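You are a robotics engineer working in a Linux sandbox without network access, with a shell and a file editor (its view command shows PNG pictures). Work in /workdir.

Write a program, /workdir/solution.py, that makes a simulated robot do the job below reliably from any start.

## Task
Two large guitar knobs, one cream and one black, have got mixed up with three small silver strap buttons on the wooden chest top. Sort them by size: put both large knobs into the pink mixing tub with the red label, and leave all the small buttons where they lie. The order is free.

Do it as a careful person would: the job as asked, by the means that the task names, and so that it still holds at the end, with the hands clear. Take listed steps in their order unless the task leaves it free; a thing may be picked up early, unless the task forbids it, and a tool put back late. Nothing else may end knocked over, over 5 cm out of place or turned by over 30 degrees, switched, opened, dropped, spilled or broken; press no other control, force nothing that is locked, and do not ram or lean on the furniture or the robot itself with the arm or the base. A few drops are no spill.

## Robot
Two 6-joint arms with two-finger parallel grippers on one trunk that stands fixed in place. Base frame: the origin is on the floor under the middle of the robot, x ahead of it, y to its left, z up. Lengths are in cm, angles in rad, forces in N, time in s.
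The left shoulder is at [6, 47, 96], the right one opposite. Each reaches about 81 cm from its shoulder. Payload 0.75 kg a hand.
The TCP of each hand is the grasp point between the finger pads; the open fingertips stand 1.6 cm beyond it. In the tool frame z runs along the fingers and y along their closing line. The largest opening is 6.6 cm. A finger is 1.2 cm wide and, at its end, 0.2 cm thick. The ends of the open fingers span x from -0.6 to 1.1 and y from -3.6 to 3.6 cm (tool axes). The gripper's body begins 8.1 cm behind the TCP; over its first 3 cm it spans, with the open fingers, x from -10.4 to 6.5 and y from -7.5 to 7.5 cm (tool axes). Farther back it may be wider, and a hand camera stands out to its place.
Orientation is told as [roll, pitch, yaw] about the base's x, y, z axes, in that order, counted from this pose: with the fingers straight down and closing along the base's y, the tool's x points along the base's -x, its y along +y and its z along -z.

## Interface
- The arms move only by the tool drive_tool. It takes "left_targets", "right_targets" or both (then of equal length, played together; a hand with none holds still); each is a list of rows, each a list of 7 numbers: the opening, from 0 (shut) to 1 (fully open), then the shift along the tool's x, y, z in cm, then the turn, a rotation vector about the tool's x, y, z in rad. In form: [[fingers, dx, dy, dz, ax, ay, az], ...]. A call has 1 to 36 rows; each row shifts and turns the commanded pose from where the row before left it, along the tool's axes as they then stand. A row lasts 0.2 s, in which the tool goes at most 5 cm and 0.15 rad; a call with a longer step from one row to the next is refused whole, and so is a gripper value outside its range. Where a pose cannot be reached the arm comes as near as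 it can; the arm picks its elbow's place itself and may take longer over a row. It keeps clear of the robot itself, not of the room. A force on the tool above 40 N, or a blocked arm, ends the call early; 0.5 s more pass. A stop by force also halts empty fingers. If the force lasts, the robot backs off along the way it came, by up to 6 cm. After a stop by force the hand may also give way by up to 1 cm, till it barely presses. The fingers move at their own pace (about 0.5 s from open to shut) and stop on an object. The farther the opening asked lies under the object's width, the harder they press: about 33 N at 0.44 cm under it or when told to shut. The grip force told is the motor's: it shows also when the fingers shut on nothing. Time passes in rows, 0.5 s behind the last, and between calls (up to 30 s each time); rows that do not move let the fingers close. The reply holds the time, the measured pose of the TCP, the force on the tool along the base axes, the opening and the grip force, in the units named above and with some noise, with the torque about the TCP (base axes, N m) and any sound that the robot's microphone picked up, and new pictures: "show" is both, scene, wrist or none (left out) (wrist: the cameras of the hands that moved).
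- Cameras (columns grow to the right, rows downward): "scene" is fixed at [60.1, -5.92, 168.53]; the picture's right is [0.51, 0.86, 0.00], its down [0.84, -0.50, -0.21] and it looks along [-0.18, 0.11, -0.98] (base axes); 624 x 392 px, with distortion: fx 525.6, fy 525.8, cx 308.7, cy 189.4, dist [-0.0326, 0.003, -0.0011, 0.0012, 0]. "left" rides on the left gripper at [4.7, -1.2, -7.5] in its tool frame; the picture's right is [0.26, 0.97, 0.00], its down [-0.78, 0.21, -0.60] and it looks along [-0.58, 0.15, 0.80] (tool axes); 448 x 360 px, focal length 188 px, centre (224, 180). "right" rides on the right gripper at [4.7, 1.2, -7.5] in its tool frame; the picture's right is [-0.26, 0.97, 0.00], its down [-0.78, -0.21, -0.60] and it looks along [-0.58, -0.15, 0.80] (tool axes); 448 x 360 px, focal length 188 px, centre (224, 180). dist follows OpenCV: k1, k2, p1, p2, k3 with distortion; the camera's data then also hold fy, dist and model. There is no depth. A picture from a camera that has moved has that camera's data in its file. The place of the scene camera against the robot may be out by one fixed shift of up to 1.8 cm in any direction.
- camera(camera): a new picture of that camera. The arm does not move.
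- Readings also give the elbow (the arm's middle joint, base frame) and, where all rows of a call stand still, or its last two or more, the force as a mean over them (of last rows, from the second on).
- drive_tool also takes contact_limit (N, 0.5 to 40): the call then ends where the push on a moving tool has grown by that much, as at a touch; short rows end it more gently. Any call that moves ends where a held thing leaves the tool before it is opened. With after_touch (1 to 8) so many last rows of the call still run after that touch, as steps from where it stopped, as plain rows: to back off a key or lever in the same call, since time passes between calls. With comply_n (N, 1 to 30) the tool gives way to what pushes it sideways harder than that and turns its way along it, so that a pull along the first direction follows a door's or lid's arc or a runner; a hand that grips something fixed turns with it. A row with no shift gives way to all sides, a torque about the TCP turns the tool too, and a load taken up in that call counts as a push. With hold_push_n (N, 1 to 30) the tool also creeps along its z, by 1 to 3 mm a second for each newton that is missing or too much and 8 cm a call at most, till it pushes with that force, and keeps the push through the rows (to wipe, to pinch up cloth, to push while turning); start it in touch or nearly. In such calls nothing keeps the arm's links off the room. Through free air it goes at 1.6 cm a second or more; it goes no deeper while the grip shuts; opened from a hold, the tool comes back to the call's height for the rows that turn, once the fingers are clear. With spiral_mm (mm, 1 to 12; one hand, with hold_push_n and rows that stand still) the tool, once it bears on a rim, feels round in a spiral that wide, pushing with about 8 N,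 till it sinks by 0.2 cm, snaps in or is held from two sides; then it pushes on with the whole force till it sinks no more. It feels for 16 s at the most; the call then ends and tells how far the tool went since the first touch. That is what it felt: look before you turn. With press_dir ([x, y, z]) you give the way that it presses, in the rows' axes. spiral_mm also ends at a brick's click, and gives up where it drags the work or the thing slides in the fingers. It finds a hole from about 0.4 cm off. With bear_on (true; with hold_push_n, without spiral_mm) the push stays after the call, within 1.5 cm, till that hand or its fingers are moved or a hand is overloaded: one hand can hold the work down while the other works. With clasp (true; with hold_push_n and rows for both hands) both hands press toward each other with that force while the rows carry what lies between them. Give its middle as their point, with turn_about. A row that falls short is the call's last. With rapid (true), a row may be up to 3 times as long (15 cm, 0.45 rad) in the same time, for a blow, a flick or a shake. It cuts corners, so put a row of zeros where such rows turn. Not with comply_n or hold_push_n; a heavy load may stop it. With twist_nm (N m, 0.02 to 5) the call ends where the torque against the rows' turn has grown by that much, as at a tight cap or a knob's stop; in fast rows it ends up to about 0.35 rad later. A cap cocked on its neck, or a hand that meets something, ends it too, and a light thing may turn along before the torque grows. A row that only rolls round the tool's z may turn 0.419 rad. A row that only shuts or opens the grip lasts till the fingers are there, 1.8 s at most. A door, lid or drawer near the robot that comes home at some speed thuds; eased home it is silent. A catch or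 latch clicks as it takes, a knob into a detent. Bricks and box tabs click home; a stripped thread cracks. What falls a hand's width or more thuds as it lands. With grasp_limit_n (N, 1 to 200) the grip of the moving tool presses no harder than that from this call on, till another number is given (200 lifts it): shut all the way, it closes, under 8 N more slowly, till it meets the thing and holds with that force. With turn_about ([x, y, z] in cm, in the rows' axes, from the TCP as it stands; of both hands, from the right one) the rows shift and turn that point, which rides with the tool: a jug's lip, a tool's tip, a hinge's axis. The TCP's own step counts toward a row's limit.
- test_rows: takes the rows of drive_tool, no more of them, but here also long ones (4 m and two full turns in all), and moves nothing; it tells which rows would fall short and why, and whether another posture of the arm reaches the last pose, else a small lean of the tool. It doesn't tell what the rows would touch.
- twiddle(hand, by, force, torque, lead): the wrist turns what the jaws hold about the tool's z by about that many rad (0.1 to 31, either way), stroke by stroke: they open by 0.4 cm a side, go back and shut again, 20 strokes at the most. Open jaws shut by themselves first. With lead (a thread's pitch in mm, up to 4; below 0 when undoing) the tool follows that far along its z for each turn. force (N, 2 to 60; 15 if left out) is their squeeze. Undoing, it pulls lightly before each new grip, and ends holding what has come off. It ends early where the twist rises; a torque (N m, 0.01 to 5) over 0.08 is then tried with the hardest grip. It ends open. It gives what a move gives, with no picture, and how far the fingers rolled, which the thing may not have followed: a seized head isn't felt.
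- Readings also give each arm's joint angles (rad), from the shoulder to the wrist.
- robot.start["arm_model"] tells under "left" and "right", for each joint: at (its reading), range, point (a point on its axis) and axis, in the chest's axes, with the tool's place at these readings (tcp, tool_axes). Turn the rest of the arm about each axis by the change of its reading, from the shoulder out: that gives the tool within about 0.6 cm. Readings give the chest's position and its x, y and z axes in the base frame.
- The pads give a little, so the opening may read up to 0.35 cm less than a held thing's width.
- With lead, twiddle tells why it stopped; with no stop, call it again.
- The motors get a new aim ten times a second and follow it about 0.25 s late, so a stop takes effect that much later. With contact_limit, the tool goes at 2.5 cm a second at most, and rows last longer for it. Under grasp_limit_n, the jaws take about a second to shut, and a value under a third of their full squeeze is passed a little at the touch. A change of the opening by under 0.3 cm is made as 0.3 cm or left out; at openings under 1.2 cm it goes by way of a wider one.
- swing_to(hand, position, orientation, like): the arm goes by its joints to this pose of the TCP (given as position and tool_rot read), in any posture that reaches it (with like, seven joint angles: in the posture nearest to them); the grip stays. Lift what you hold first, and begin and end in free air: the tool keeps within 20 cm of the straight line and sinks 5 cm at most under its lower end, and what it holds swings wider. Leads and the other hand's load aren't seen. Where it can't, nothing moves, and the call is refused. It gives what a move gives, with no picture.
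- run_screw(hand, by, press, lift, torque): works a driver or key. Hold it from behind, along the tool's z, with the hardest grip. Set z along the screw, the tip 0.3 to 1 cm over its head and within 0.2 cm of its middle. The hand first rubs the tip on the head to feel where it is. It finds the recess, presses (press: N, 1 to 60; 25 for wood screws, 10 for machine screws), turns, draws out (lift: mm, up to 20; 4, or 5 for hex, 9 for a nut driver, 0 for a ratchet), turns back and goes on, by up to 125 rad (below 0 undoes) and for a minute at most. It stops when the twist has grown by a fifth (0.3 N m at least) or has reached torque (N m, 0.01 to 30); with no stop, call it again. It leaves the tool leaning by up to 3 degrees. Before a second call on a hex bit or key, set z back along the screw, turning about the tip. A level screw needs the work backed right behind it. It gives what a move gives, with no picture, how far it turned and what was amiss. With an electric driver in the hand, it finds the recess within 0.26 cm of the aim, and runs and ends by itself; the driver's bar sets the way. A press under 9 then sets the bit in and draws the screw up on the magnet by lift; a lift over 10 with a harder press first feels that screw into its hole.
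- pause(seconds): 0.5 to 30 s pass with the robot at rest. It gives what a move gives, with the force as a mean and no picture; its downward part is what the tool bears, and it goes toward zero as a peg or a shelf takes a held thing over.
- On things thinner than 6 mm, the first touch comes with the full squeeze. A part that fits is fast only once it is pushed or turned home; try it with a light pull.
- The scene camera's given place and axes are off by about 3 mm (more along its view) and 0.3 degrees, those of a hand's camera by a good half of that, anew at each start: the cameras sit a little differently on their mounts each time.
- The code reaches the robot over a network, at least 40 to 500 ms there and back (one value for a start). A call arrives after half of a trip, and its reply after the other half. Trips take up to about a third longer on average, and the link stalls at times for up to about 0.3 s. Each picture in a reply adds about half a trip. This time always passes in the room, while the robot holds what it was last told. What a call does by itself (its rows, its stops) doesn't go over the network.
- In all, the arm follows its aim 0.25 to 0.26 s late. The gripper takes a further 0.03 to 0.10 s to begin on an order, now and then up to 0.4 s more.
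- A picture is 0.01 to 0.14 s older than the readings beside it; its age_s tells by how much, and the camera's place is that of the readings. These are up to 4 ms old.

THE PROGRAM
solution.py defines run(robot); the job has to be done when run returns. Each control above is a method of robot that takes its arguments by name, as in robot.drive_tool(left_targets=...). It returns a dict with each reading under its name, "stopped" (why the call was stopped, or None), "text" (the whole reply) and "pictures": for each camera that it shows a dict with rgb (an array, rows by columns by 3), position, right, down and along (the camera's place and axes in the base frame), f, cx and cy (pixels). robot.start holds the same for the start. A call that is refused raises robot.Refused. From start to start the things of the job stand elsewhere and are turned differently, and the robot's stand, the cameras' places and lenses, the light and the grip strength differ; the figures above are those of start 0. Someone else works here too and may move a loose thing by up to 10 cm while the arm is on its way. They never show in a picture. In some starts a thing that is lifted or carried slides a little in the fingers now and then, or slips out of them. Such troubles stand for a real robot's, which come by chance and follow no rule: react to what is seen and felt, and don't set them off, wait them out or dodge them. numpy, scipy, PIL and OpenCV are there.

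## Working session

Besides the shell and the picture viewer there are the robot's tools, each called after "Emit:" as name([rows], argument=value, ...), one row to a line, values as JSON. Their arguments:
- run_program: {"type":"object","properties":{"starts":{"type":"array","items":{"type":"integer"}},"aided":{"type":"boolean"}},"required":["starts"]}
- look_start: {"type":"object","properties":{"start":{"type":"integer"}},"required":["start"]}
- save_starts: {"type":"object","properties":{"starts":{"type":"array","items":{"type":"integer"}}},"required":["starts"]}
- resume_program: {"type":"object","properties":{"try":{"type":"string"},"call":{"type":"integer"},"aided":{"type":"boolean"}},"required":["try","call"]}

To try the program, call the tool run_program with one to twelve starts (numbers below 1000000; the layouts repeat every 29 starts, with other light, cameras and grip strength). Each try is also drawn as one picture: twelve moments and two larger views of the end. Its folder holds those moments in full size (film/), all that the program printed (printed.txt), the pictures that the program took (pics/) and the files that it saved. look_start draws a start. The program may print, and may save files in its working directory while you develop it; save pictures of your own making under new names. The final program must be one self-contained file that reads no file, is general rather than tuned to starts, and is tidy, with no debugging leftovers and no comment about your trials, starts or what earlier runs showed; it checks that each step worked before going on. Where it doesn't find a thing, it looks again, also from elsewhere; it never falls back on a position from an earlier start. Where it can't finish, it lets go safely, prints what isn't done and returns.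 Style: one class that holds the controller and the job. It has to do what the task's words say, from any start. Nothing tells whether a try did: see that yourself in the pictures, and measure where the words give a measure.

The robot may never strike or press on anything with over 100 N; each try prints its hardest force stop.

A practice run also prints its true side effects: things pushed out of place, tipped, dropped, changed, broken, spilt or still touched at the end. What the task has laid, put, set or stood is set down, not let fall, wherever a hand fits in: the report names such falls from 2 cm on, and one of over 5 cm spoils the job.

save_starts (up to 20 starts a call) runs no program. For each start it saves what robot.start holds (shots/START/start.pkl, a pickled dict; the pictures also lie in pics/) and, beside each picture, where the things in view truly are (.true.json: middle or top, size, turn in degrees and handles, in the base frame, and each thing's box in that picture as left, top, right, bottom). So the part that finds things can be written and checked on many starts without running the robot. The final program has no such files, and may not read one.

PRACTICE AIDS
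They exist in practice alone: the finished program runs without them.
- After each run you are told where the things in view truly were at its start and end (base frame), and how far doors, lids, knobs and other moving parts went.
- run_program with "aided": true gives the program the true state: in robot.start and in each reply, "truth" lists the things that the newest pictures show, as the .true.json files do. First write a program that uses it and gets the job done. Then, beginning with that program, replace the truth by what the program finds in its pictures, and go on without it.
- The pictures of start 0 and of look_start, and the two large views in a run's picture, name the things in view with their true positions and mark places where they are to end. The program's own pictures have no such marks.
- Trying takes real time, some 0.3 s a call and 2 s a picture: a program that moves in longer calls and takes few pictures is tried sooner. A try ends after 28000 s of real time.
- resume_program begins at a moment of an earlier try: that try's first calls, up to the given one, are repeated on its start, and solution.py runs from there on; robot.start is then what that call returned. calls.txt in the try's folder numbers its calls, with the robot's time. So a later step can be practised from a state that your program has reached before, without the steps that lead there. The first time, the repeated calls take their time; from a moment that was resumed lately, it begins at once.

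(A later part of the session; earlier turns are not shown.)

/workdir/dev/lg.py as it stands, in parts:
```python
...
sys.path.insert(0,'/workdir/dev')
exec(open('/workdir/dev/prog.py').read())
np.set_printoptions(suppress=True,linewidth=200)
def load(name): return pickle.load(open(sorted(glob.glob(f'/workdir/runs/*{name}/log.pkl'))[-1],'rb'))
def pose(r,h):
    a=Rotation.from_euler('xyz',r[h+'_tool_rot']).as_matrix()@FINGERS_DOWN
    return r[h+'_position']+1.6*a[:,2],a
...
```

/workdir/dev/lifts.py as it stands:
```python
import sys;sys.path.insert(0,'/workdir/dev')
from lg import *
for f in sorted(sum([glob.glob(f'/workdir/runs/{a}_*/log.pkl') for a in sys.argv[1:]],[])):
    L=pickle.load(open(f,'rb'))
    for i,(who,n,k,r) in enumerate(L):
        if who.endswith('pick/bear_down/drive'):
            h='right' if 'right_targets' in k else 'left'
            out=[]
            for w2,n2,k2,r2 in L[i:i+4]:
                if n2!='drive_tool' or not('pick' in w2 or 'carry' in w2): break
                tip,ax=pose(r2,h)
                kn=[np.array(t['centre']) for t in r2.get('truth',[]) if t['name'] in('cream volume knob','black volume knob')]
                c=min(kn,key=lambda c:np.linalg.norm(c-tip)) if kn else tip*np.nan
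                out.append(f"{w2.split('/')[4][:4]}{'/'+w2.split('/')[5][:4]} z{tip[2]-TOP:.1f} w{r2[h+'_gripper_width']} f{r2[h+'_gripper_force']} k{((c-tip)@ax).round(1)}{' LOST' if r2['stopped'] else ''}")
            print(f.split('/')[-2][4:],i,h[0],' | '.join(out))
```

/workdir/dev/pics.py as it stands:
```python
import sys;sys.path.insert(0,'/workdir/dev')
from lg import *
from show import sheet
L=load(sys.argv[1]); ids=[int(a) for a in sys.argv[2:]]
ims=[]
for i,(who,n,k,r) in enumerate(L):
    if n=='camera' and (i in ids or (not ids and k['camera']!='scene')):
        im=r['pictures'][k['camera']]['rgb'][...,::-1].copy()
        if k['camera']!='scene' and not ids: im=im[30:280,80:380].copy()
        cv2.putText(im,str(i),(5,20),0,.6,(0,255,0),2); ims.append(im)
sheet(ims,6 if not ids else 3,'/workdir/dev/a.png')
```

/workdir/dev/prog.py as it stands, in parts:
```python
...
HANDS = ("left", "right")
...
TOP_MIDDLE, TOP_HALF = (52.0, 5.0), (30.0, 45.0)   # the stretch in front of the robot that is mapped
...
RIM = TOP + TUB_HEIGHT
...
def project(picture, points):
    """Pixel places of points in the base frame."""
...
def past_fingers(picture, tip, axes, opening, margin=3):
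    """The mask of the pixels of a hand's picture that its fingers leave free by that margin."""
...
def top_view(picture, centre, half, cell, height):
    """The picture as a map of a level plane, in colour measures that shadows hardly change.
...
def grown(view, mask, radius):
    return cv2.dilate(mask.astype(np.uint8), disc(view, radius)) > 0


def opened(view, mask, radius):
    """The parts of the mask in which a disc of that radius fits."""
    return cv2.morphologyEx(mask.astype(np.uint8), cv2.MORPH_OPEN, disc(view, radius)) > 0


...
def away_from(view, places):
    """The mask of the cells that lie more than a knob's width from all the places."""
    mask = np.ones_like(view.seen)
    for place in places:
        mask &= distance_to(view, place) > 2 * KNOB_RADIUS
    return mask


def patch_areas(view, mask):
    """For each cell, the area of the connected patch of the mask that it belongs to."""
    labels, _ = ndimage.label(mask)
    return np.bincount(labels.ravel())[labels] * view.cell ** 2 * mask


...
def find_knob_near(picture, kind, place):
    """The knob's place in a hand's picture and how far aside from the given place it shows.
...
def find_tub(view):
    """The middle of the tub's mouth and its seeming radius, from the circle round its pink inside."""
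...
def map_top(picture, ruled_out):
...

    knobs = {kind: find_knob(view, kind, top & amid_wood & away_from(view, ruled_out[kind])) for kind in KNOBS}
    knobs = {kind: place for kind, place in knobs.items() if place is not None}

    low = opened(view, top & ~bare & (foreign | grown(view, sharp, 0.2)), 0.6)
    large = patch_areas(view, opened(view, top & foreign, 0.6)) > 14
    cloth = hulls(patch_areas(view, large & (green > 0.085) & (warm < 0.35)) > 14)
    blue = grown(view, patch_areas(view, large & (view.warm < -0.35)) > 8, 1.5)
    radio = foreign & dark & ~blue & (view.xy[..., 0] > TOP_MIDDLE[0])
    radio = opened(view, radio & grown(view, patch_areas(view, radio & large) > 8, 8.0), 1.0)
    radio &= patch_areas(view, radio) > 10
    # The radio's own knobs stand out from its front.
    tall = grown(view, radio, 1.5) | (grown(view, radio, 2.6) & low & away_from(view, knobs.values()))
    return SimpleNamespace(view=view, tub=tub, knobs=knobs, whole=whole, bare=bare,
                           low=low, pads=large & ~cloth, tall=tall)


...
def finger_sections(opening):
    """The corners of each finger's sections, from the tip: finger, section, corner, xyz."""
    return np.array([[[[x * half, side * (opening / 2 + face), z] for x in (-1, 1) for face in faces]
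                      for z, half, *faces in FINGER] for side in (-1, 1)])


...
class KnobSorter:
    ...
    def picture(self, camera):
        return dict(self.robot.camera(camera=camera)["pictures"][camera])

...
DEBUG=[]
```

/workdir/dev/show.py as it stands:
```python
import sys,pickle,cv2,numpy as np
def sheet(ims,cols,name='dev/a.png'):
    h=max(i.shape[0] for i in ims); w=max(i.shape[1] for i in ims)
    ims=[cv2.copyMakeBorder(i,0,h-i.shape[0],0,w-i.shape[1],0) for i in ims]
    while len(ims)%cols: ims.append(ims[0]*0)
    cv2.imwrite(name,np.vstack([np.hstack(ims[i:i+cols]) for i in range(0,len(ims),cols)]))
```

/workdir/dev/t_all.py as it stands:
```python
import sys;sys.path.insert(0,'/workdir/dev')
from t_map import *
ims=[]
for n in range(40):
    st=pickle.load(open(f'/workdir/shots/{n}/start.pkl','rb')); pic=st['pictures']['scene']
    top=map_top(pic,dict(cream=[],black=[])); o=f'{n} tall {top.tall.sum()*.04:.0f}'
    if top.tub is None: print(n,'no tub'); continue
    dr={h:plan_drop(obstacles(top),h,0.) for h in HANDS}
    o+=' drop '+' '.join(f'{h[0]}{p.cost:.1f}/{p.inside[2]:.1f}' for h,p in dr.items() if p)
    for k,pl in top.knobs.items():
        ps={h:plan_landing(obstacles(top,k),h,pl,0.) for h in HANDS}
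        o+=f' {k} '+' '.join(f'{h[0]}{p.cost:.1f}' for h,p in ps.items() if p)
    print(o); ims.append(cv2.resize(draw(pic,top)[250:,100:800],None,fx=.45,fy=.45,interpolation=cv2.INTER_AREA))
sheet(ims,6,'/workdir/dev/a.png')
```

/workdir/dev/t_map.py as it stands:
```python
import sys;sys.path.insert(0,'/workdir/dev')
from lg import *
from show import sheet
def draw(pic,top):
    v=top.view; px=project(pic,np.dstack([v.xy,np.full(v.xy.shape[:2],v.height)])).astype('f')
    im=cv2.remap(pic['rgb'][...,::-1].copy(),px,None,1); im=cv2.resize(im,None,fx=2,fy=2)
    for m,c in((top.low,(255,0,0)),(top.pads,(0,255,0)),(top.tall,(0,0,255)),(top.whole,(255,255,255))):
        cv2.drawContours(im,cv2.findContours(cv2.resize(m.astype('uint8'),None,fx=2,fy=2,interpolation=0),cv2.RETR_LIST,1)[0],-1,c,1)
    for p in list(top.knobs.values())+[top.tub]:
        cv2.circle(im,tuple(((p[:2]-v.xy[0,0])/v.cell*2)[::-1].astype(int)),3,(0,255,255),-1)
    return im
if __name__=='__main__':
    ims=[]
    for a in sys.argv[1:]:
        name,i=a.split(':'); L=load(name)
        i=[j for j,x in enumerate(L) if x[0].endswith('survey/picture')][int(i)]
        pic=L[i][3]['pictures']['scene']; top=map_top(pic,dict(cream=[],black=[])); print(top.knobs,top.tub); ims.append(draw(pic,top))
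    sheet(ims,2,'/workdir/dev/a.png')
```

View /workdir/dev/a.png

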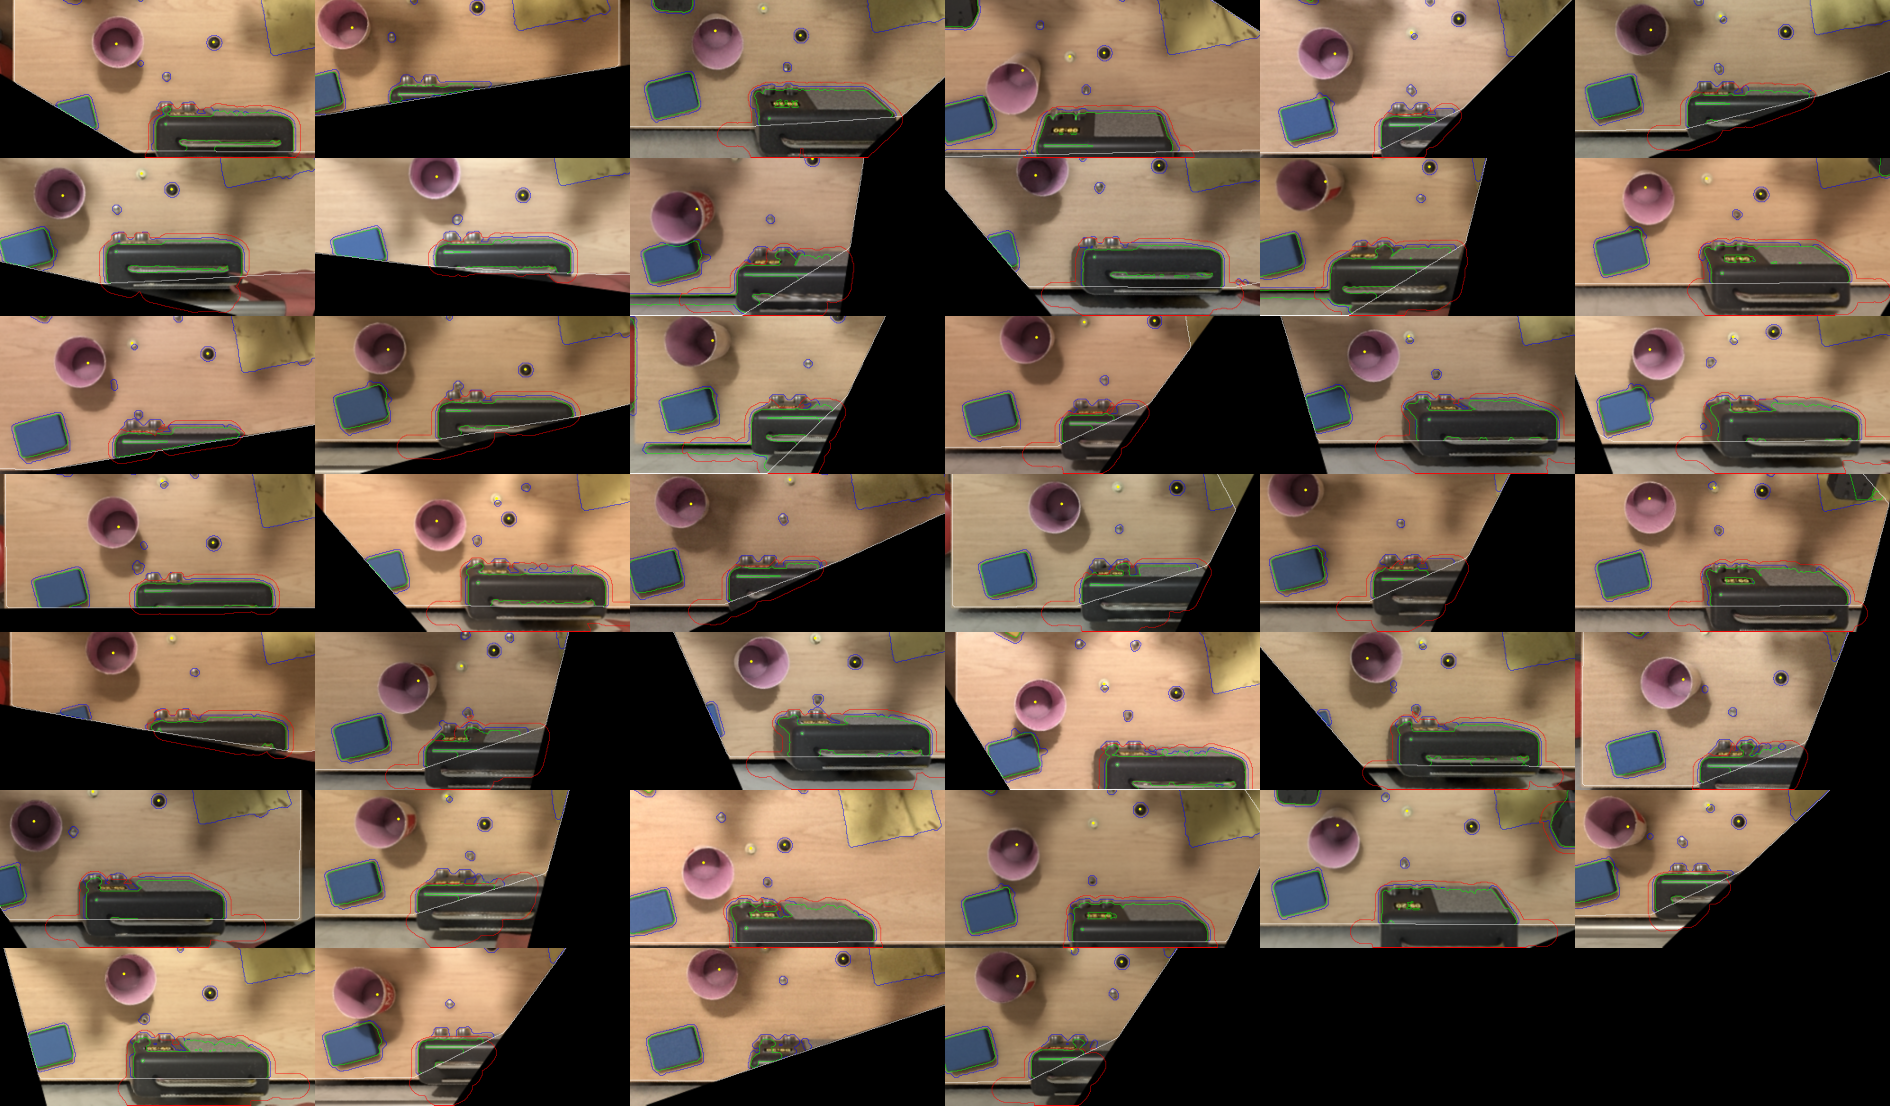

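```bash
cd /workdir; python3 - <<'E'
s=open('dev/prog.py').read()
def rep(a,b,n=1):
    global s
    assert s.count(a)==n,(a,s.count(a))
    s=s.replace(a,b)
rep('''    radio = foreign & dark & ~blue & (view.xy[..., 0] > TOP_MIDDLE[0])
    radio = opened(view, radio & grown(view, patch_areas(view, radio & large) > 8, 8.0), 1.0)
    radio &= patch_areas(view, radio) > 10
    # The radio's own knobs stand out from its front.
    tall = grown(view, radio, 1.5) | (grown(view, radio, 2.6) & low & away_from(view, knobs.values()))
''','''    ahead, no_knob = view.xy[..., 0], away_from(view, knobs.values())
    radio = foreign & dark & ~blue & no_knob & (ahead > TOP_MIDDLE[0])
    radio &= grown(view, patch_areas(view, radio & large) > 8, 8.0) & opened(view, radio | ~view.seen, 1.0)
    radio &= patch_areas(view, radio) > 9
    # The radio's own knobs stand out from its front, and it may go on beyond the picture's edge.
    tall = grown(view, radio, 1.5) | (grown(view, radio, 2.6) & low & no_knob)
    tall |= ~view.seen & (ahead > ahead[radio].min(initial=np.inf))
''')
open('dev/prog.py','w').write(s)
E
python3 dev/t_all.py | awk '{printf "%s; ", $0}' | sed 's/ drop / /g; s/cream/c/g; s/black/b/g; s/tall //g'; python3 dev/lg.py 014_start8 8 40 | sed 's/attempt.next_step_knob.//; s/attempt.next_step.//' | grep -v "/look r" | cut -c1-175
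```

```text
0 719 l6.8/-0.0 r3.9/-0.5 c l0.2 r0.3 b l0.1; 1 1288 r2.1/-2.0 c l1.0 r0.1 b l0.1 r0.8; 2 851 r2.5/-2.0 c l0.2 r0.5 b l0.1; 3 438 r3.9/-0.5 c l11.5 r4.1 b l0.7; 4 561 r3.0/-1.5 c l0.2 r2.7 b l0.1; 5 912 r2.3/-2.0 c l0.2 r0.6 b l0.1; 6 1036 r2.3/-2.0 c l0.2 r0.4 b l0.1 r10.5; 7 1151 l4.1/-0.5 r3.1/-1.5 c l0.1 r1.3 b l0.1; 8 866 r2.7/-1.5 c l0.5 r0.3 b l0.1 r2.6; 9 1043 l7.1/-0.0 r2.3/-2.0 c l0.2 r0.4 b l0.1; 10 1029 r2.3/-2.0 c l0.2 r0.1 b l0.1 r1.4; 11 722 r2.3/-2.0 c l0.3 r1.8 b l0.1; 12 603 r3.1/-1.5 c l0.5 r1.1 b l0.1; 13 968 r2.3/-2.0 c l0.3 r0.2 b l0.3; 14 895 l11.0/0.0 r2.3/-2.0 c l0.1 r0.3 b l0.1; 15 845 l7.5/-0.0 r2.3/-2.0 c l0.2 r0.8 b l0.1; 16 1040 l7.3/-0.0 r3.2/-1.5 c l0.2 r3.4 b l0.1; 17 900 r2.3/-2.0 c l0.1 r1.3 b l0.1; 18 703 l8.4/-0.0 r4.6/0.0 c l0.1 r0.8 b l0.2; 19 995 l6.6/-0.0 r4.3/-0.5 c l0.2 b l0.3; 20 956 r2.3/-2.0 c l0.1 r0.7 b l0.2 r6.3; 21 782 l4.9/0.0 r3.3/-1.0 c l0.1 r10.3 b l0.1; 22 906 r2.1/-2.0 c l1.3 r0.1 b l0.1 r0.8; 23 776 r2.3/-2.0 c l0.2 r1.3 b l0.1; 24 1304 l4.7/0.0 r2.9/-1.5 c l0.1 r6.2 b l0.1 r10.4; 25 803 l11.0/0.0 r3.6/-1.0 c l0.6 r5.9 b l0.2 r10.3; 26 1157 l4.7/0.0 r3.5/-1.0 c l0.1 r11.6 b l0.1; 27 505 r4.2/-0.5 c l0.5 b l0.1; 28 1058 l5.6/0.0 r2.9/-1.5 c l0.2 r5.7 b l0.1; 29 531 l9.5/-0.0 r3.8/-0.5 c l0.3 r0.2 b l0.1; 30 918 r2.1/-2.0 c l1.8 r0.1 b l0.1 r0.9; 31 807 r2.3/-2.0 c l0.2 r0.4 b l0.1 r19.5; 32 492 r3.9/-0.5 c r3.5 b l1.2; 33 505 r3.0/-1.5 c l0.3 r2.2 b l0.1; 34 812 r2.4/-2.0 c l0.2 r0.8 b l0.1; 35 942 r2.3/-2.0 c l0.3 r0.2 b l0.2 r4.3; 36 816 l4.5/-0.5 r3.5/-1.0 c l0.1 r2.3 b l0.1; 37 786 r2.5/-2.0 c l0.7 r0.3 b l0.1 r1.1; 38 769 l8.5/-0.0 r2.3/-2.0 c l0.1 r0.4 b l0.1; 39 865 r2.3/-2.0 c l0.2 r0.2 b l0.1 r3.8; 8 16.6 pick/approach/reach/follow r 4 cmd [ 0.7  3.6 -9. ] tip [44.93 -7.51 82.46] D49.0 [0.11 0.75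 2.85] F [-12 -12   2] w 4.61 0.2
10 pick/approach/sight_knob/look/picture right cream[45.7 -6.4 75.7] stain[ 57.2 -14.8  80.8] black[46.2 10.3 75.7]
11 pick/approach/check_tub/picture scene cream[45.7 -6.4 75.7] stain[ 57.2 -14.8  80.8] black[46.2 10.3 75.7]
12 19.7 pick/approach/reach/follow r 4 cmd [ 0.8  1.5 -4.2] tip [45.87 -5.96 78.  ] D50.4 [0.11 0.7  2.85] F [-13 -13   5] w 4.61 0.1
14 pick/approach/sight_knob/look/picture right cream[45.7 -6.4 75.7] stain[ 57.2 -14.8  80.8] black[46.2 10.3 75.7]
15 21.9 pick/reach/follow r 1 cmd [-0.1  0.2 -0.5] tip [45.83 -5.66 77.55] D50.5 [0.11 0.69 2.85] F [-12 -12   4] w 4.61 0.1
16 24.9 pick/touch_down/bear_down r 12 cmd [0. 0. 0.] tip [46.   -5.43 75.07] D50.6 [0.12 0.64 2.85] F [-10 -10  11] w 4.58 0.0
17 26.6 pick/touch_down/bear_down r 5 cmd [0. 0. 0.] tip [46.03 -5.39 75.08] D50.6 [0.12 0.64 2.85] F [-12 -13   7] w 4.61 0.1
19 pick/sight_knob/look/picture right cream[45.7 -6.4 75.7] stain[ 57.2 -14.8  80.8] black[46.2 10.3 75.7]
20 32.1 pick/bear_down r 8 cmd [0. 0. 0.] tip [46.29 -5.35 75.05] D50.8 [0.12 0.64 2.84] F [-13 -15   8] w 1.58 8.6
21 33.0 pick/leave_top/follow r 1 cmd [-0.   0.   0.8] tip [46.29 -5.35 75.04] D50.8 [0.11 0.64 2.85] F [9 7 2] w 1.58 4.8
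22 35.5 pick/leave_top/open_fingers r 2 cmd [0. 0. 0.] tip [46.29 -5.22 75.06] D50.8 [0.12 0.63 2.85] F [6 5 0] w 4.49 0.1
23 36.9 pick/leave_top/lift/follow r 4 cmd [-0.3 -0.6  5.4] tip [45.29 -6.07 78.75] D50.2 [0.11 0.73 2.85] F [14 15 -7] w 4.49 0.0
25 pick/sight_knob/look/picture right cream[45.9 -6.7 75.7] stain[ 57.2 -14.8  80.8] black[46.2 10.3 75.7]
26 39.1 pick/reach/follow r 1 cmd [ 0.4  0.4 -1.2] tip [45.58 -5.84 79.1 ] D50.4 [0.11 0.73 2.85] F [-11 -12   3] w 4.49 0.2
27 40.0 pick/reach/follow r 1 cmd [ 0.1  0.1 -1.6] tip [45.8  -5.72 77.74] D50.5 [0.12 0.7  2.85] F [-14 -12   4] w 4.49 0.0
28 43.0 pick/touch_down/bear_down r 12 cmd [0. 0. 0.] tip [46.05 -5.51 75.07] D50.6 [0.12 0.64 2.84] F [-12 -12  12] w 4.46 0.1
29 44.6 pick/touch_down/bear_down r 5 cmd [0. 0. 0.] tip [46.08 -5.48 75.07] D50.6 [0.12 0.64 2.84] F [-10 -11   8] w 4.46 0.0
31 pick/sight_knob/look/picture right cream[45.9 -6.7 75.7] stain[ 57.2 -14.8  80.8] black[46.2 10.3 75.7]
32 46.8 pick/leave_top/follow r 1 cmd [0.  0.  0.8] tip [46.04 -5.54 75.08] D50.7 [0.12 0.65 2.84] F [-7 -5  1] w 4.49 0.1
33 47.8 pick/leave_top/open_fingers r 2 cmd [0. 0. 0.] tip [46.02 -5.58 75.05] D50.7 [0.12 0.65 2.84] F [-5 -5 -1] w 4.49 0.1
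34 49.3 pick/leave_top/lift/follow r 4 cmd [-0.4 -0.6  5.4] tip [45.51 -6.23 79.04] D50.4 [0.11 0.74 2.85] F [13 14 -8] w 4.49 0.0
36 pick/sight_knob/look/picture right cream[45.9 -6.7 75.7] stain[ 57.2 -14.8  80.8] black[46.2 10.3 75.7]
37 51.4 pick/reach/follow r 1 cmd [ 0.4  0.3 -1.5] tip [45.77 -6.08 79.18] D50.4 [0.11 0.73 2.85] F [-13 -11   4] w 4.49 0.0
38 52.3 pick/reach/follow r 1 cmd [ 0.1  0.1 -1.7] tip [45.94 -5.94 77.62] D50.5 [0.11 0.7  2.85] F [-12 -12   5] w 4.49 0.0
39 55.3 pick/touch_down/bear_down r 12 cmd [0. 0. 0.] tip [46.15 -5.78 75.06] D50.6 [0.13 0.64 2.84] F [-15 -15  11] w 4.46 0.1
40 57.0 pick/touch_down/bear_down r 5 cmd [0. 0. 0.] tip [46.18 -5.75 75.07] D50.6 [0.13 0.64 2.84] F [-11 -11   8] w 4.46 0.1
```

```bash
cd /workdir; python3 dev/lifts.py 014 | grep -E "start8|start17 "| cut -c1-200; python3 dev/pics.py 014_start8 19 31 42 52 54 75 2>&1 | tail -1;  python3 dev/lg.py 014_start8 40 225 | grep -E "picture (left|right)" | sed 's/attempt.next_step_knob.//; s/attempt.next_step.//; s/.look.picture//; s/stain.*black/black/' | awk '{printf "%s; ", $0}' | sed 's/  */ /g; s/sight_knob//g; s/put_in_tub.//g' | cut -c1-2600
```

```text
start17 36 l pick/bear z0.2 w2.43 f8.4 k[ 0.1  0.4 -0.6] | pick/lift z3.3 w2.44 f6.5 k[-0.   0.2 -0.6] | set_/carr z4.9 w2.44 f6.9 k[-0.   0.3 -0.5]
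start17 65 r pick/bear z-0.0 w2.07 f9.4 k[-0.4 -0.1 -1.1] | pick/leav z0.0 w2.07 f6.6 k[-0.4 -0.2 -0.9] | pick/leav z0.0 w4.47 f0.2 k[-0.4 -0.1 -0.9] | pick/leav z3.2 w4.47 f0.0 k[-0.1 -0.3  2.6]
start17 90 r pick/bear z-0.0 w2.38 f9.3 k[ 0.1 -0.1 -0.9] | pick/lift z3.5 w2.39 f7.4 k[ 0.  -0.1 -0.8] | put_/carr z17.3 w2.39 f7.5 k[-0.  -0.  -0.7]
start17 127 l pick/bear z0.7 w2.34 f9.4 k[-0.4  0.1 -0.5] | pick/lift z2.8 w2.32 f5.3 k[-0.5  0.1 -0.5] | set_/carr z4.5 w2.32 f5.2 k[-0.5 -0.  -0.6]
start17 157 r pick/bear z0.0 w2.36 f8.7 k[-0.3 -0.1 -0.9] | pick/lift z4.2 w2.36 f6.8 k[-0.3 -0.1 -0.9] | put_/carr z17.0 w2.36 f6.4 k[-0.2 -0.1 -0.8]
start8 20 r pick/bear z0.0 w1.58 f8.6 k[-1.   0.4 -1.2] | pick/leav z0.0 w1.58 f4.8 k[-1.   0.4 -1.2] | pick/leav z0.1 w4.49 f0.1 k[-1.1  0.5 -1.1] | pick/leav z3.8 w4.49 f0.0 k[-1.1  0.9  2.8]
start8 43 r pick/bear z0.0 w0.0 f3.5 k[-2.2  0.6 -1.5] | pick/leav z0.0 w0.0 f3.5 k[-2.2  0.6 -1.5] | pick/leav z0.1 w4.44 f0.2 k[-2.3  1.1 -1.5] | pick/leav z4.0 w4.49 f0.1 k[-2.4  1.1  2.6]
start8 55 r pick/bear z0.0 w1.27 f8.0 k[-1.4  0.4 -1.2] | pick/lift z2.1 w0.0 f6.9 k[-1.9  0.3  0.8] LOST
start8 77 r pick/bear z0.2 w2.4 f10.1 k[ 0.   0.3 -0.7] | pick/lift z3.7 w2.4 f5.4 k[-0.   0.3 -0.6] | put_/carr z17.6 w2.35 f4.8 k[-0.3  0.2 -0.6]
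start8 117 r pick/bear z0.3 w1.92 f8.2 k[-0.6  0.7 -1. ] | pick/leav z0.3 w1.92 f5.6 k[-0.6  0.7 -1. ] | pick/leav z0.2 w4.54 f0.4 k[-0.6  0.7 -1. ] | pick/leav z3.1 w4.54 f0.1 k[-0.3  0.6  2.8]
start8 130 r pick/bear z0.2 w2.35 f8.5 k[-0.1  0.7 -0.8] | pick/lift z3.3 w1.08 f0.0 k[-1.4  0.6  2.2] LOST | set_/carr z3.1 w0.0 f21.0 k[ 3.4 -0.3  5.1]
start8 153 r pick/bear z0.1 w2.26 f9.0 k[-0.3  0.5 -1.1] | pick/lift z3.5 w2.28 f6.0 k[-0.4  0.4 -1. ] | put_/carr z17.4 w2.28 f5.4 k[-0.2  0.2 -1. ]
start8 194 r pick/bear z0.4 w2.28 f10.5 k[ 0.2  0.4 -0.4] | pick/lift z3.9 w2.28 f5.0 k[ 0.1  0.4 -0.4] | put_/carr z17.2 w2.28 f5.6 k[-0.1  0.3 -0.7]
42 pick/ right cream[45.9 -6.7 75.7] black[46.2 10.3 75.7]; 48 pick/ right cream[45.6 -8.3 75.7] black[46.2 10.3 75.7]; 54 pick/ right cream[45.6 -8.3 75.7] black[46.2 10.3 75.7]; 63 pick/approach/ right cream[ 44.8 -10. 75.7] black[46.2 10.3 75.7]; 67 pick/approach/ right cream[ 44.8 -10. 75.7] black[46.2 10.3 75.7]; 71 pick/approach/ right cream[ 44.8 -10. 75.7] black[46.2 10.3 75.7]; 76 pick/ right cream[ 44.8 -10. 75.7] black[46.2 10.3 75.7]; 81 enter_tub/sight_tub right cream[ 57.2 -15.3 93. ] black[46.2 10.3 75.7]; 85 enter_tub/sight_tub right cream[ 57.4 -15.8 91.1] black[46.2 10.3 75.7]; 89 enter_tub/sight_tub right cream[ 57.8 -14.5 88.5] black[46.2 10.3 75.7]; 92 enter_tub/sight_tub right cream[ 57.7 -14.5 86.1] black[46.2 10.3 75.7]; 98 inspect_tub right cream[ 57.6 -16.4 76.1] black[46.2 10.3 75.7]; 103 pick/approach/ right cream[ 57.6 -16.4 76.1] black[46.2 10.3 75.7]; 107 pick/approach/ right cream[ 57.6 -16.4 76.1] black[46.2 10.3 75.7]; 111 pick/approach/ right cream[ 57.6 -16.4 76.1] black[46.2 10.3 75.7]; 116 pick/ right cream[ 57.6 -16.4 76.1] black[46.2 10.3 75.7]; 122 pick/ right cream[ 57.6 -16.4 76.1] black[46.4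 9.8 75.7]; 129 pick/ right cream[ 57.6 -16.4 76.1] black[46.4 9.8 75.7]; 139 pick/approach/ right cream[ 57.6 -16.4 76.1] black[44.4 8.2 75.7]; 143 pick/approach/ right cream[ 57.6 -16.4 76.1] black[44.4 8.2 75.7]; 147 pick/approach/ right cream[ 57.6 -16.4 76.1] black[44.4 8.2 75.7]; 152 pick/ right cream[ 57.6 -16.4 76.1] black[44.4 8.2 75.7]; 157 enter_tub/sight_tub right cream[ 57.6 -16.4 76.1] black[ 57.5 -16.1 93.3]; 161 enter_tub/sight_tub right cream[ 57.6 -16.4 76.1] black[ 57.8 -16.2 91.7]; 165 enter_tub/sight_tub right cream[ 57.6 -16.4 76.1] black[ 57.8 -16.3 91.1]; 169 enter_tub/sight_tub right cream[ 57.6 -16.4 76.1] black[ 57.6 -16.2 90.9]; 179 pick/approach/ right cream[ 57.7 -16.5 76.1] black[ 51.2 -11.3 75.7]; 183 pick/approach/ right cream[ 57.7 -16.5 76.1] black[ 51.2 -11.3 75.7]; 187 pick/approach/ right cream[ 57.7 -16.5 76.1] black[ 51.2 -11.3 75.7]; 193 pick/ right cream[ 57.7 -16.5 76.1] black[ 51.2 -11.3 75.7]; 198 enter_tub/sight_tub right cream[ 57.7 -16.5 76.1] black[ 57.5 -15.7 92.8]; 202 enter_tub/sight_tub right cream[ 57.7 -16.5 76.1] black[ 57.9 -16. 91.1]; 206 regain_tub/sight_tub right cream[ 57.7 -16.5 76.1] black[ 51.1 -20.4 89.8]; 210 enter_tub/sight_tub right cream[ 57.7 -16.5 76.1] black[ 57.3 -15.2 91.1]; 213 enter_tub/sight_tub right cream[ 57.7 -16.5 76.1] black[ 57.9 -14.8 88.7]; 218 enter_tub/sight_tub right cream[ 57.7 -16.5 76.1] black[ 57.9 -15.1 84.9]; 224 inspect_tub right 
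```

```bash
cd /workdir; python3 dev/pics.py 014_start8 19 42 76 157 161 202
```

```text
(no output)
```

View /workdir/dev/a.png

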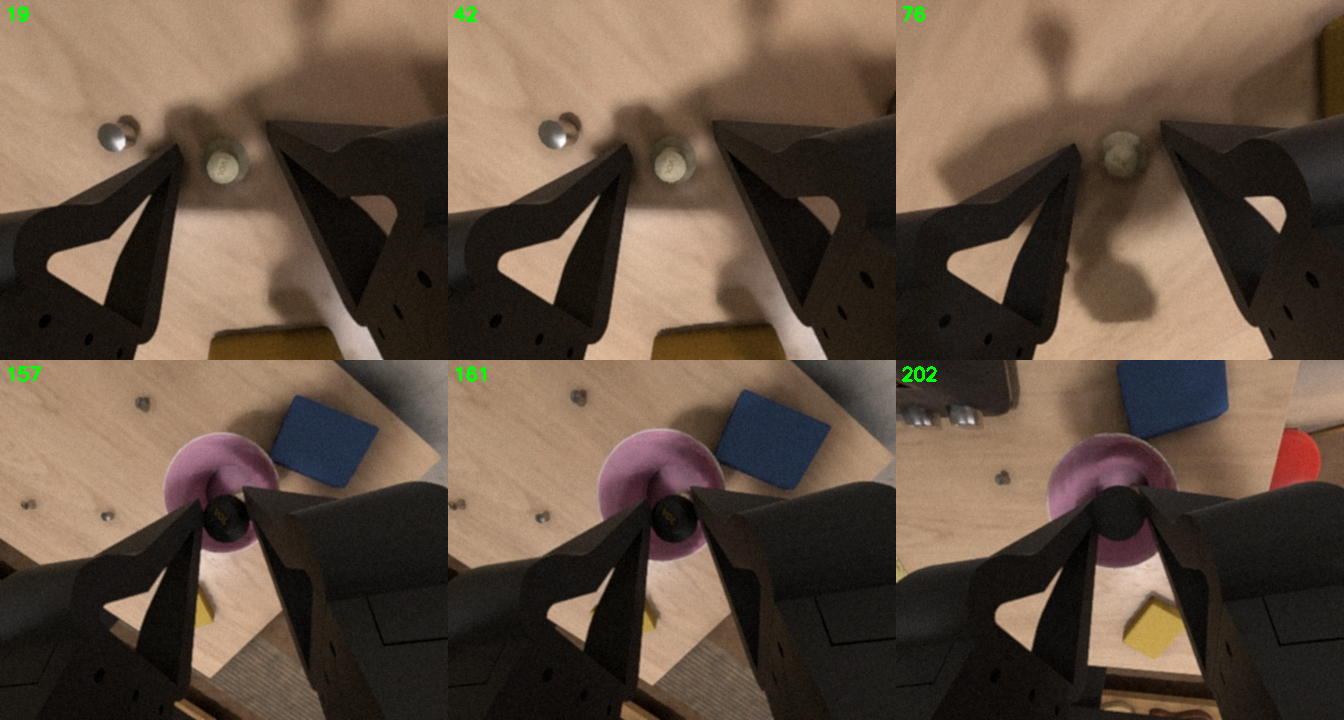

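```bash
cd /workdir; cat > dev/t_x.py <<'E'
import sys;sys.path.insert(0,'/workdir/dev')
from lg import *
from show import sheet
L=load('014_start8'); ims=[]
def hp(L,i):
    who,n,k,r=L[i]; h=k['camera']; pic=dict(r['pictures'][h]); pr=L[i-1][3]; tip,ax=pose(pr,h)
    pic['free']=past_fingers(pic,tip,ax,pr[h+'_gripper_width']); return pic,tip,ax,pr[h+'_gripper_width']
for i in (19,42,76,116):
    pic,tip,ax,w=hp(L,i); kind='cream' if i<100 else 'black'
    table=tip[2]-.55*abs(ax[2,0])-2.25*abs(ax[2,1])
    pl,_=find_knob_near(pic,kind,np.append(tip[:2],table+.45))
    im=cv2.resize(pic['rgb'][100:200,160:290,::-1],None,fx=4,fy=4,interpolation=cv2.INTER_CUBIC); im=(255*(im/255.)**.7).astype('uint8')
    P=lambda p:((project(pic,p)-[160,100]+.5)*4).astype(np.int32)
    a=np.linspace(0,6.3,40); cv2.polylines(im,[P(pl+1.3*np.c_[np.cos(a),np.sin(a),0*a])],True,(0,255,0),1)
    for f in finger_sections(w):
        for q in f[0]: cv2.circle(im,tuple(P(tip+ax@q)),2,(0,0,255),-1)
    ims.append(im); print(i,DEBUG[-1],((pl-tip)@ax).round(2))
sheet(ims,4,'/workdir/dev/a.png')
for i in (81,85,157,161,165,169,198,202,210):
    pic,tip,ax,w=hp(L,i)
    v=top_view(pic,np.array([57.2,-14.8,RIM]),18.,.15,RIM); print(i,find_tub(v))
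E
python3 dev/t_x.py
```

```text
19 ('cream', 4.760000000000001, np.float32(0.05975253)) [-0.24 -0.07 -0.36]
42 ('cream', 4.840000000000001, np.float32(0.06124529)) [-0.21 -0.06 -0.35]
76 ('cream', 5.080000000000001, np.float32(0.062191207)) [-0.06  0.09 -0.28]
116 ('black', 5.140000000000001, np.float32(1.5743425)) [-0.18 -0.02 -0.27]
81 None
85 [ 57.66323298 -14.46904651  86.56254274]
157 None
161 None
165 None
169 None
198 None
202 None
210 [ 57.86473039 -14.62344351  86.65880096]
```

View /workdir/dev/a.png

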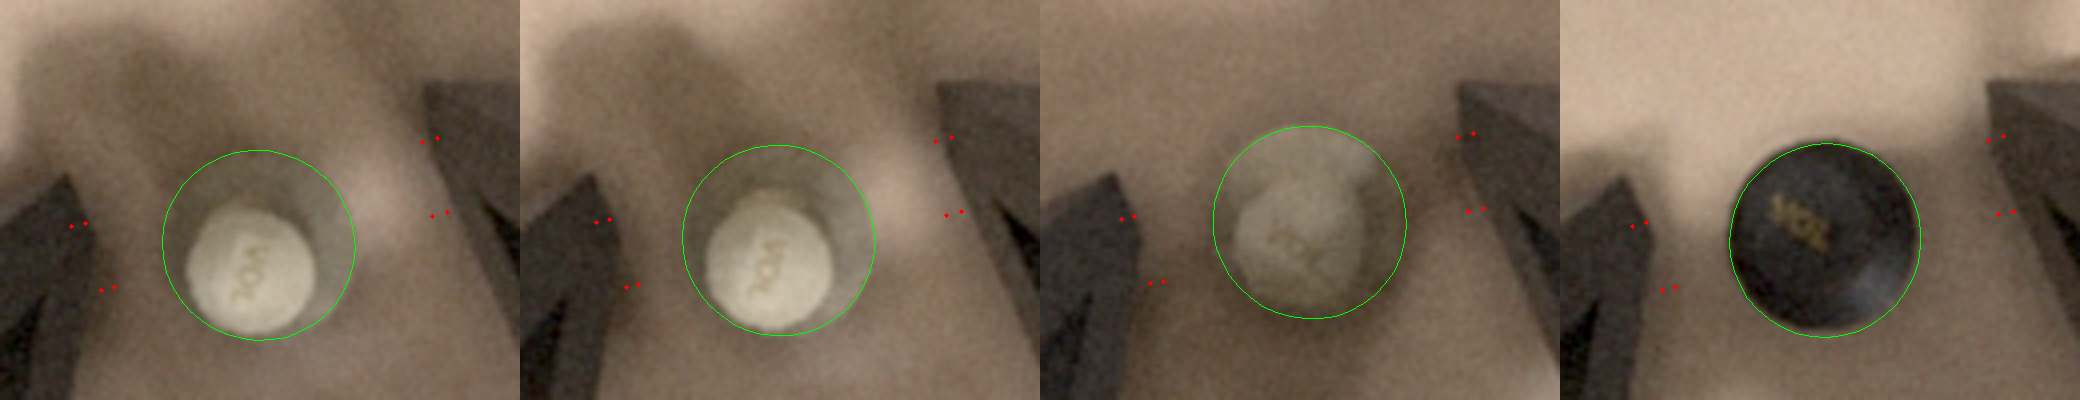

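```bash
cd /workdir; cat > dev/t_cal.py <<'E'
import sys;sys.path.insert(0,'/workdir/dev')
from lg import *
def fingertip_offset(picture, tip, axes, opening, reach=18):
    light=np.log(6+cv2.GaussianBlur(np.asarray(picture['rgb'],np.float32).mean(2),(0,0),1.0))
    inside=np.zeros(light.shape,np.uint8); near=np.zeros_like(inside)
    for finger in finger_sections(opening):
        px=project(picture,tip+finger@axes.T).round().astype(np.int32)
        for a,b in zip(px[:3],px[1:4]): cv2.fillConvexPoly(inside,cv2.convexHull(np.r_[a,b]),1)
        cv2.circle(near,tuple(int(v) for v in px[0].mean(0)),28,1,-1)
    k=np.ones((7,7),np.uint8)
    out=(cv2.dilate(inside,k)-inside)*near; inn=(inside-cv2.erode(inside,k))*near
    T=out/out.sum()-inn/inn.sum()
    x,y,w,h=cv2.boundingRect(near)
    S=cv2.matchTemplate(light[y-reach:y+h+reach,x-reach:x+w+reach],T[y:y+h,x:x+w].astype('f'),cv2.TM_CCORR)
    j=np.unravel_index(S.argmax(),S.shape)
    return np.array(j[::-1])-reach,S.max()
def hp(L,i):
    who,n,k,r=L[i]; h=k['camera']; pic=dict(r['pictures'][h]); pr=L[i-1][3]; tip,ax=pose(pr,h)
    return pic,tip,ax,pr[h+'_gripper_width']
if __name__=='__main__':
  for f in sorted(sum([glob.glob(f'/workdir/runs/{a}_*/log.pkl') for a in sys.argv[1:]],[])):
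    L=pickle.load(open(f,'rb')); o=f.split('/')[-2]
    for h in HANDS:
        for tag in('approach/sight','pick/sight'):
            R=[np.r_[fingertip_offset(*hp(L,i))] for i,x in enumerate(L) if x[1]=='camera' and x[2]['camera']==h and tag in x[0]]
            if R: R=np.array(R); o+=f' | {h[0]}{tag[0]} n{len(R)} {np.median(R[:,:2],0)} rng{np.ptp(R[:,:2],axis=0)} s{R[:,2].min():.2f}'
    print(o)
E
python3 dev/t_cal.py 012 013 014 | sed 's/  */ /g; s/\. / /g; s/\.\]/]/g'
```

```text
012_start1 | ra n9 [-1 -4] rng[7 3] s0.40 | rp n3 [ 3 -4] rng[5 1] s0.36
012_start18 | la n7 [ 2 -6] rng[8 4] s0.56 | lp n1 [ 1 -5] rng[0 0] s0.57 | ra n6 [-3 -7] rng[5 2] s0.50 | rp n2 [-1 -8] rng[2 0] s0.33
012_start27 | la n9 [ 2 -4] rng[1 2] s0.64 | lp n2 [-1 -5] rng[0 0] s0.56 | ra n6 [ 0 -3] rng[3 1] s0.47 | rp n2 [ 0.5 -3 ] rng[1 0] s0.34
012_start3 | la n3 [ 4 -7] rng[0 0] s0.60 | lp n1 [-1 -8] rng[0 0] s0.56 | ra n6 [-2 -2.5] rng[1 2] s0.49 | rp n2 [-1.5 -2.5] rng[1 1] s0.49
013_start0 | la n3 [-2 -2] rng[1 0] s0.76 | lp n1 [-1 -1] rng[0 0] s0.83 | ra n6 [-5.5 0 ] rng[4 2] s0.40 | rp n2 [-5 -1] rng[0 0] s0.33
013_start11 | la n6 [ 3 -3] rng[1 1] s0.63 | lp n2 [ 3 -2.5] rng[0 1] s0.70 | ra n9 [-6 -3] rng[2 1] s0.42 | rp n2 [-6 -4] rng[0 0] s0.37
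013_start12 | la n3 [ 4 -7] rng[0 1] s0.59 | lp n1 [ 5 -7] rng[0 0] s0.54 | ra n17 [-5 -4] rng[2 3] s0.45 | rp n7 [-4 -3] rng[1 3] s0.39
013_start2 | la n6 [ 0.5 -3.5] rng[2 1] s0.70 | lp n2 [ 0 -4] rng[0 0] s0.62 | ra n9 [-3 -1] rng[2 2] s0.49 | rp n3 [-3 -1] rng[1 0] s0.34
014_start10 | ra n9 [-1 -6] rng[1 2] s0.53 | rp n2 [-1 -6.5] rng[0 1] s0.46
014_start13 | ra n6 [-5 -3.5] rng[1 1] s0.49 | rp n3 [-5 -4] rng[0 1] s0.46
014_start15 | la n3 [ 2 -1] rng[1 1] s0.80 | lp n1 [ 0 -2] rng[0 0] s0.68 | ra n8 [-5 -3] rng[1 1] s0.50 | rp n2 [-4.5 -4 ] rng[1 0] s0.36
014_start17 | la n6 [-2 -3] rng[2 1] s0.62 | lp n2 [-4 -3] rng[2 0] s0.57 | ra n9 [-2 -6] rng[2 2] s0.38 | rp n6 [-1.5 -7 ] rng[1 1] s0.30
014_start19 | la n9 [ 0 -4] rng[1 3] s0.50 | lp n5 [ 0 -5] rng[0 1] s0.42
014_start4 | la n6 [4.5 1 ] rng[2 1] s0.50 | lp n1 [ 2 -1] rng[0 0] s0.55 | ra n9 [-4 -4] rng[1 1] s0.45 | rp n3 [-4 -6] rng[1 1] s0.37
014_start7 | la n6 [ 1 -3] rng[3 1] s0.59 | lp n2 [ 0 -3.5] rng[4 1] s0.57
014_start8 | ra n15 [ -5 -11] rng[7 3] s0.32 | rp n13 [ 0 -13] rng[6 4] s0.30
```

```bash
cd /workdir; cat > dev/t_sil.py <<'E'
from t_cal import *
from show import sheet
ims=[]
for name,h in(('013_start0','left'),('014_start15','left'),('013_start2','right'),('014_start8','right')):
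    L=load(name); i=[i for i,x in enumerate(L) if x[1]=='camera' and x[2]['camera']==h and 'approach/sight' in x[0]][0]
    pic,tip,ax,w=hp(L,i); off,s=fingertip_offset(pic,tip,ax,w)
    im=cv2.resize(pic['rgb'][100:200,130:320,::-1],None,fx=5,fy=5,interpolation=cv2.INTER_CUBIC); im=(255*(im/255.)**.6).astype('uint8')
    P=lambda p:((project(pic,p)+off-[130,100]+.5)*5).astype(np.int32)
    for f in finger_sections(w):
        px=P(tip+f@ax.T)
        for c in range(4): cv2.polylines(im,[px[:3,c].copy()],False,[(0,0,255),(0,255,255),(0,255,0),(255,0,0)][c],1)
    ims.append(im); print(off,s,w)
sheet(ims,2,'/workdir/dev/a.png')
E
cd dev; python3 t_sil.py
```

```text
[-2 -2] 0.80975854 4.41
[ 1 -2] 0.8084486 4.4
[-3 -1] 0.69995147 4.51
[ -5 -11] 0.5807605 4.61
```

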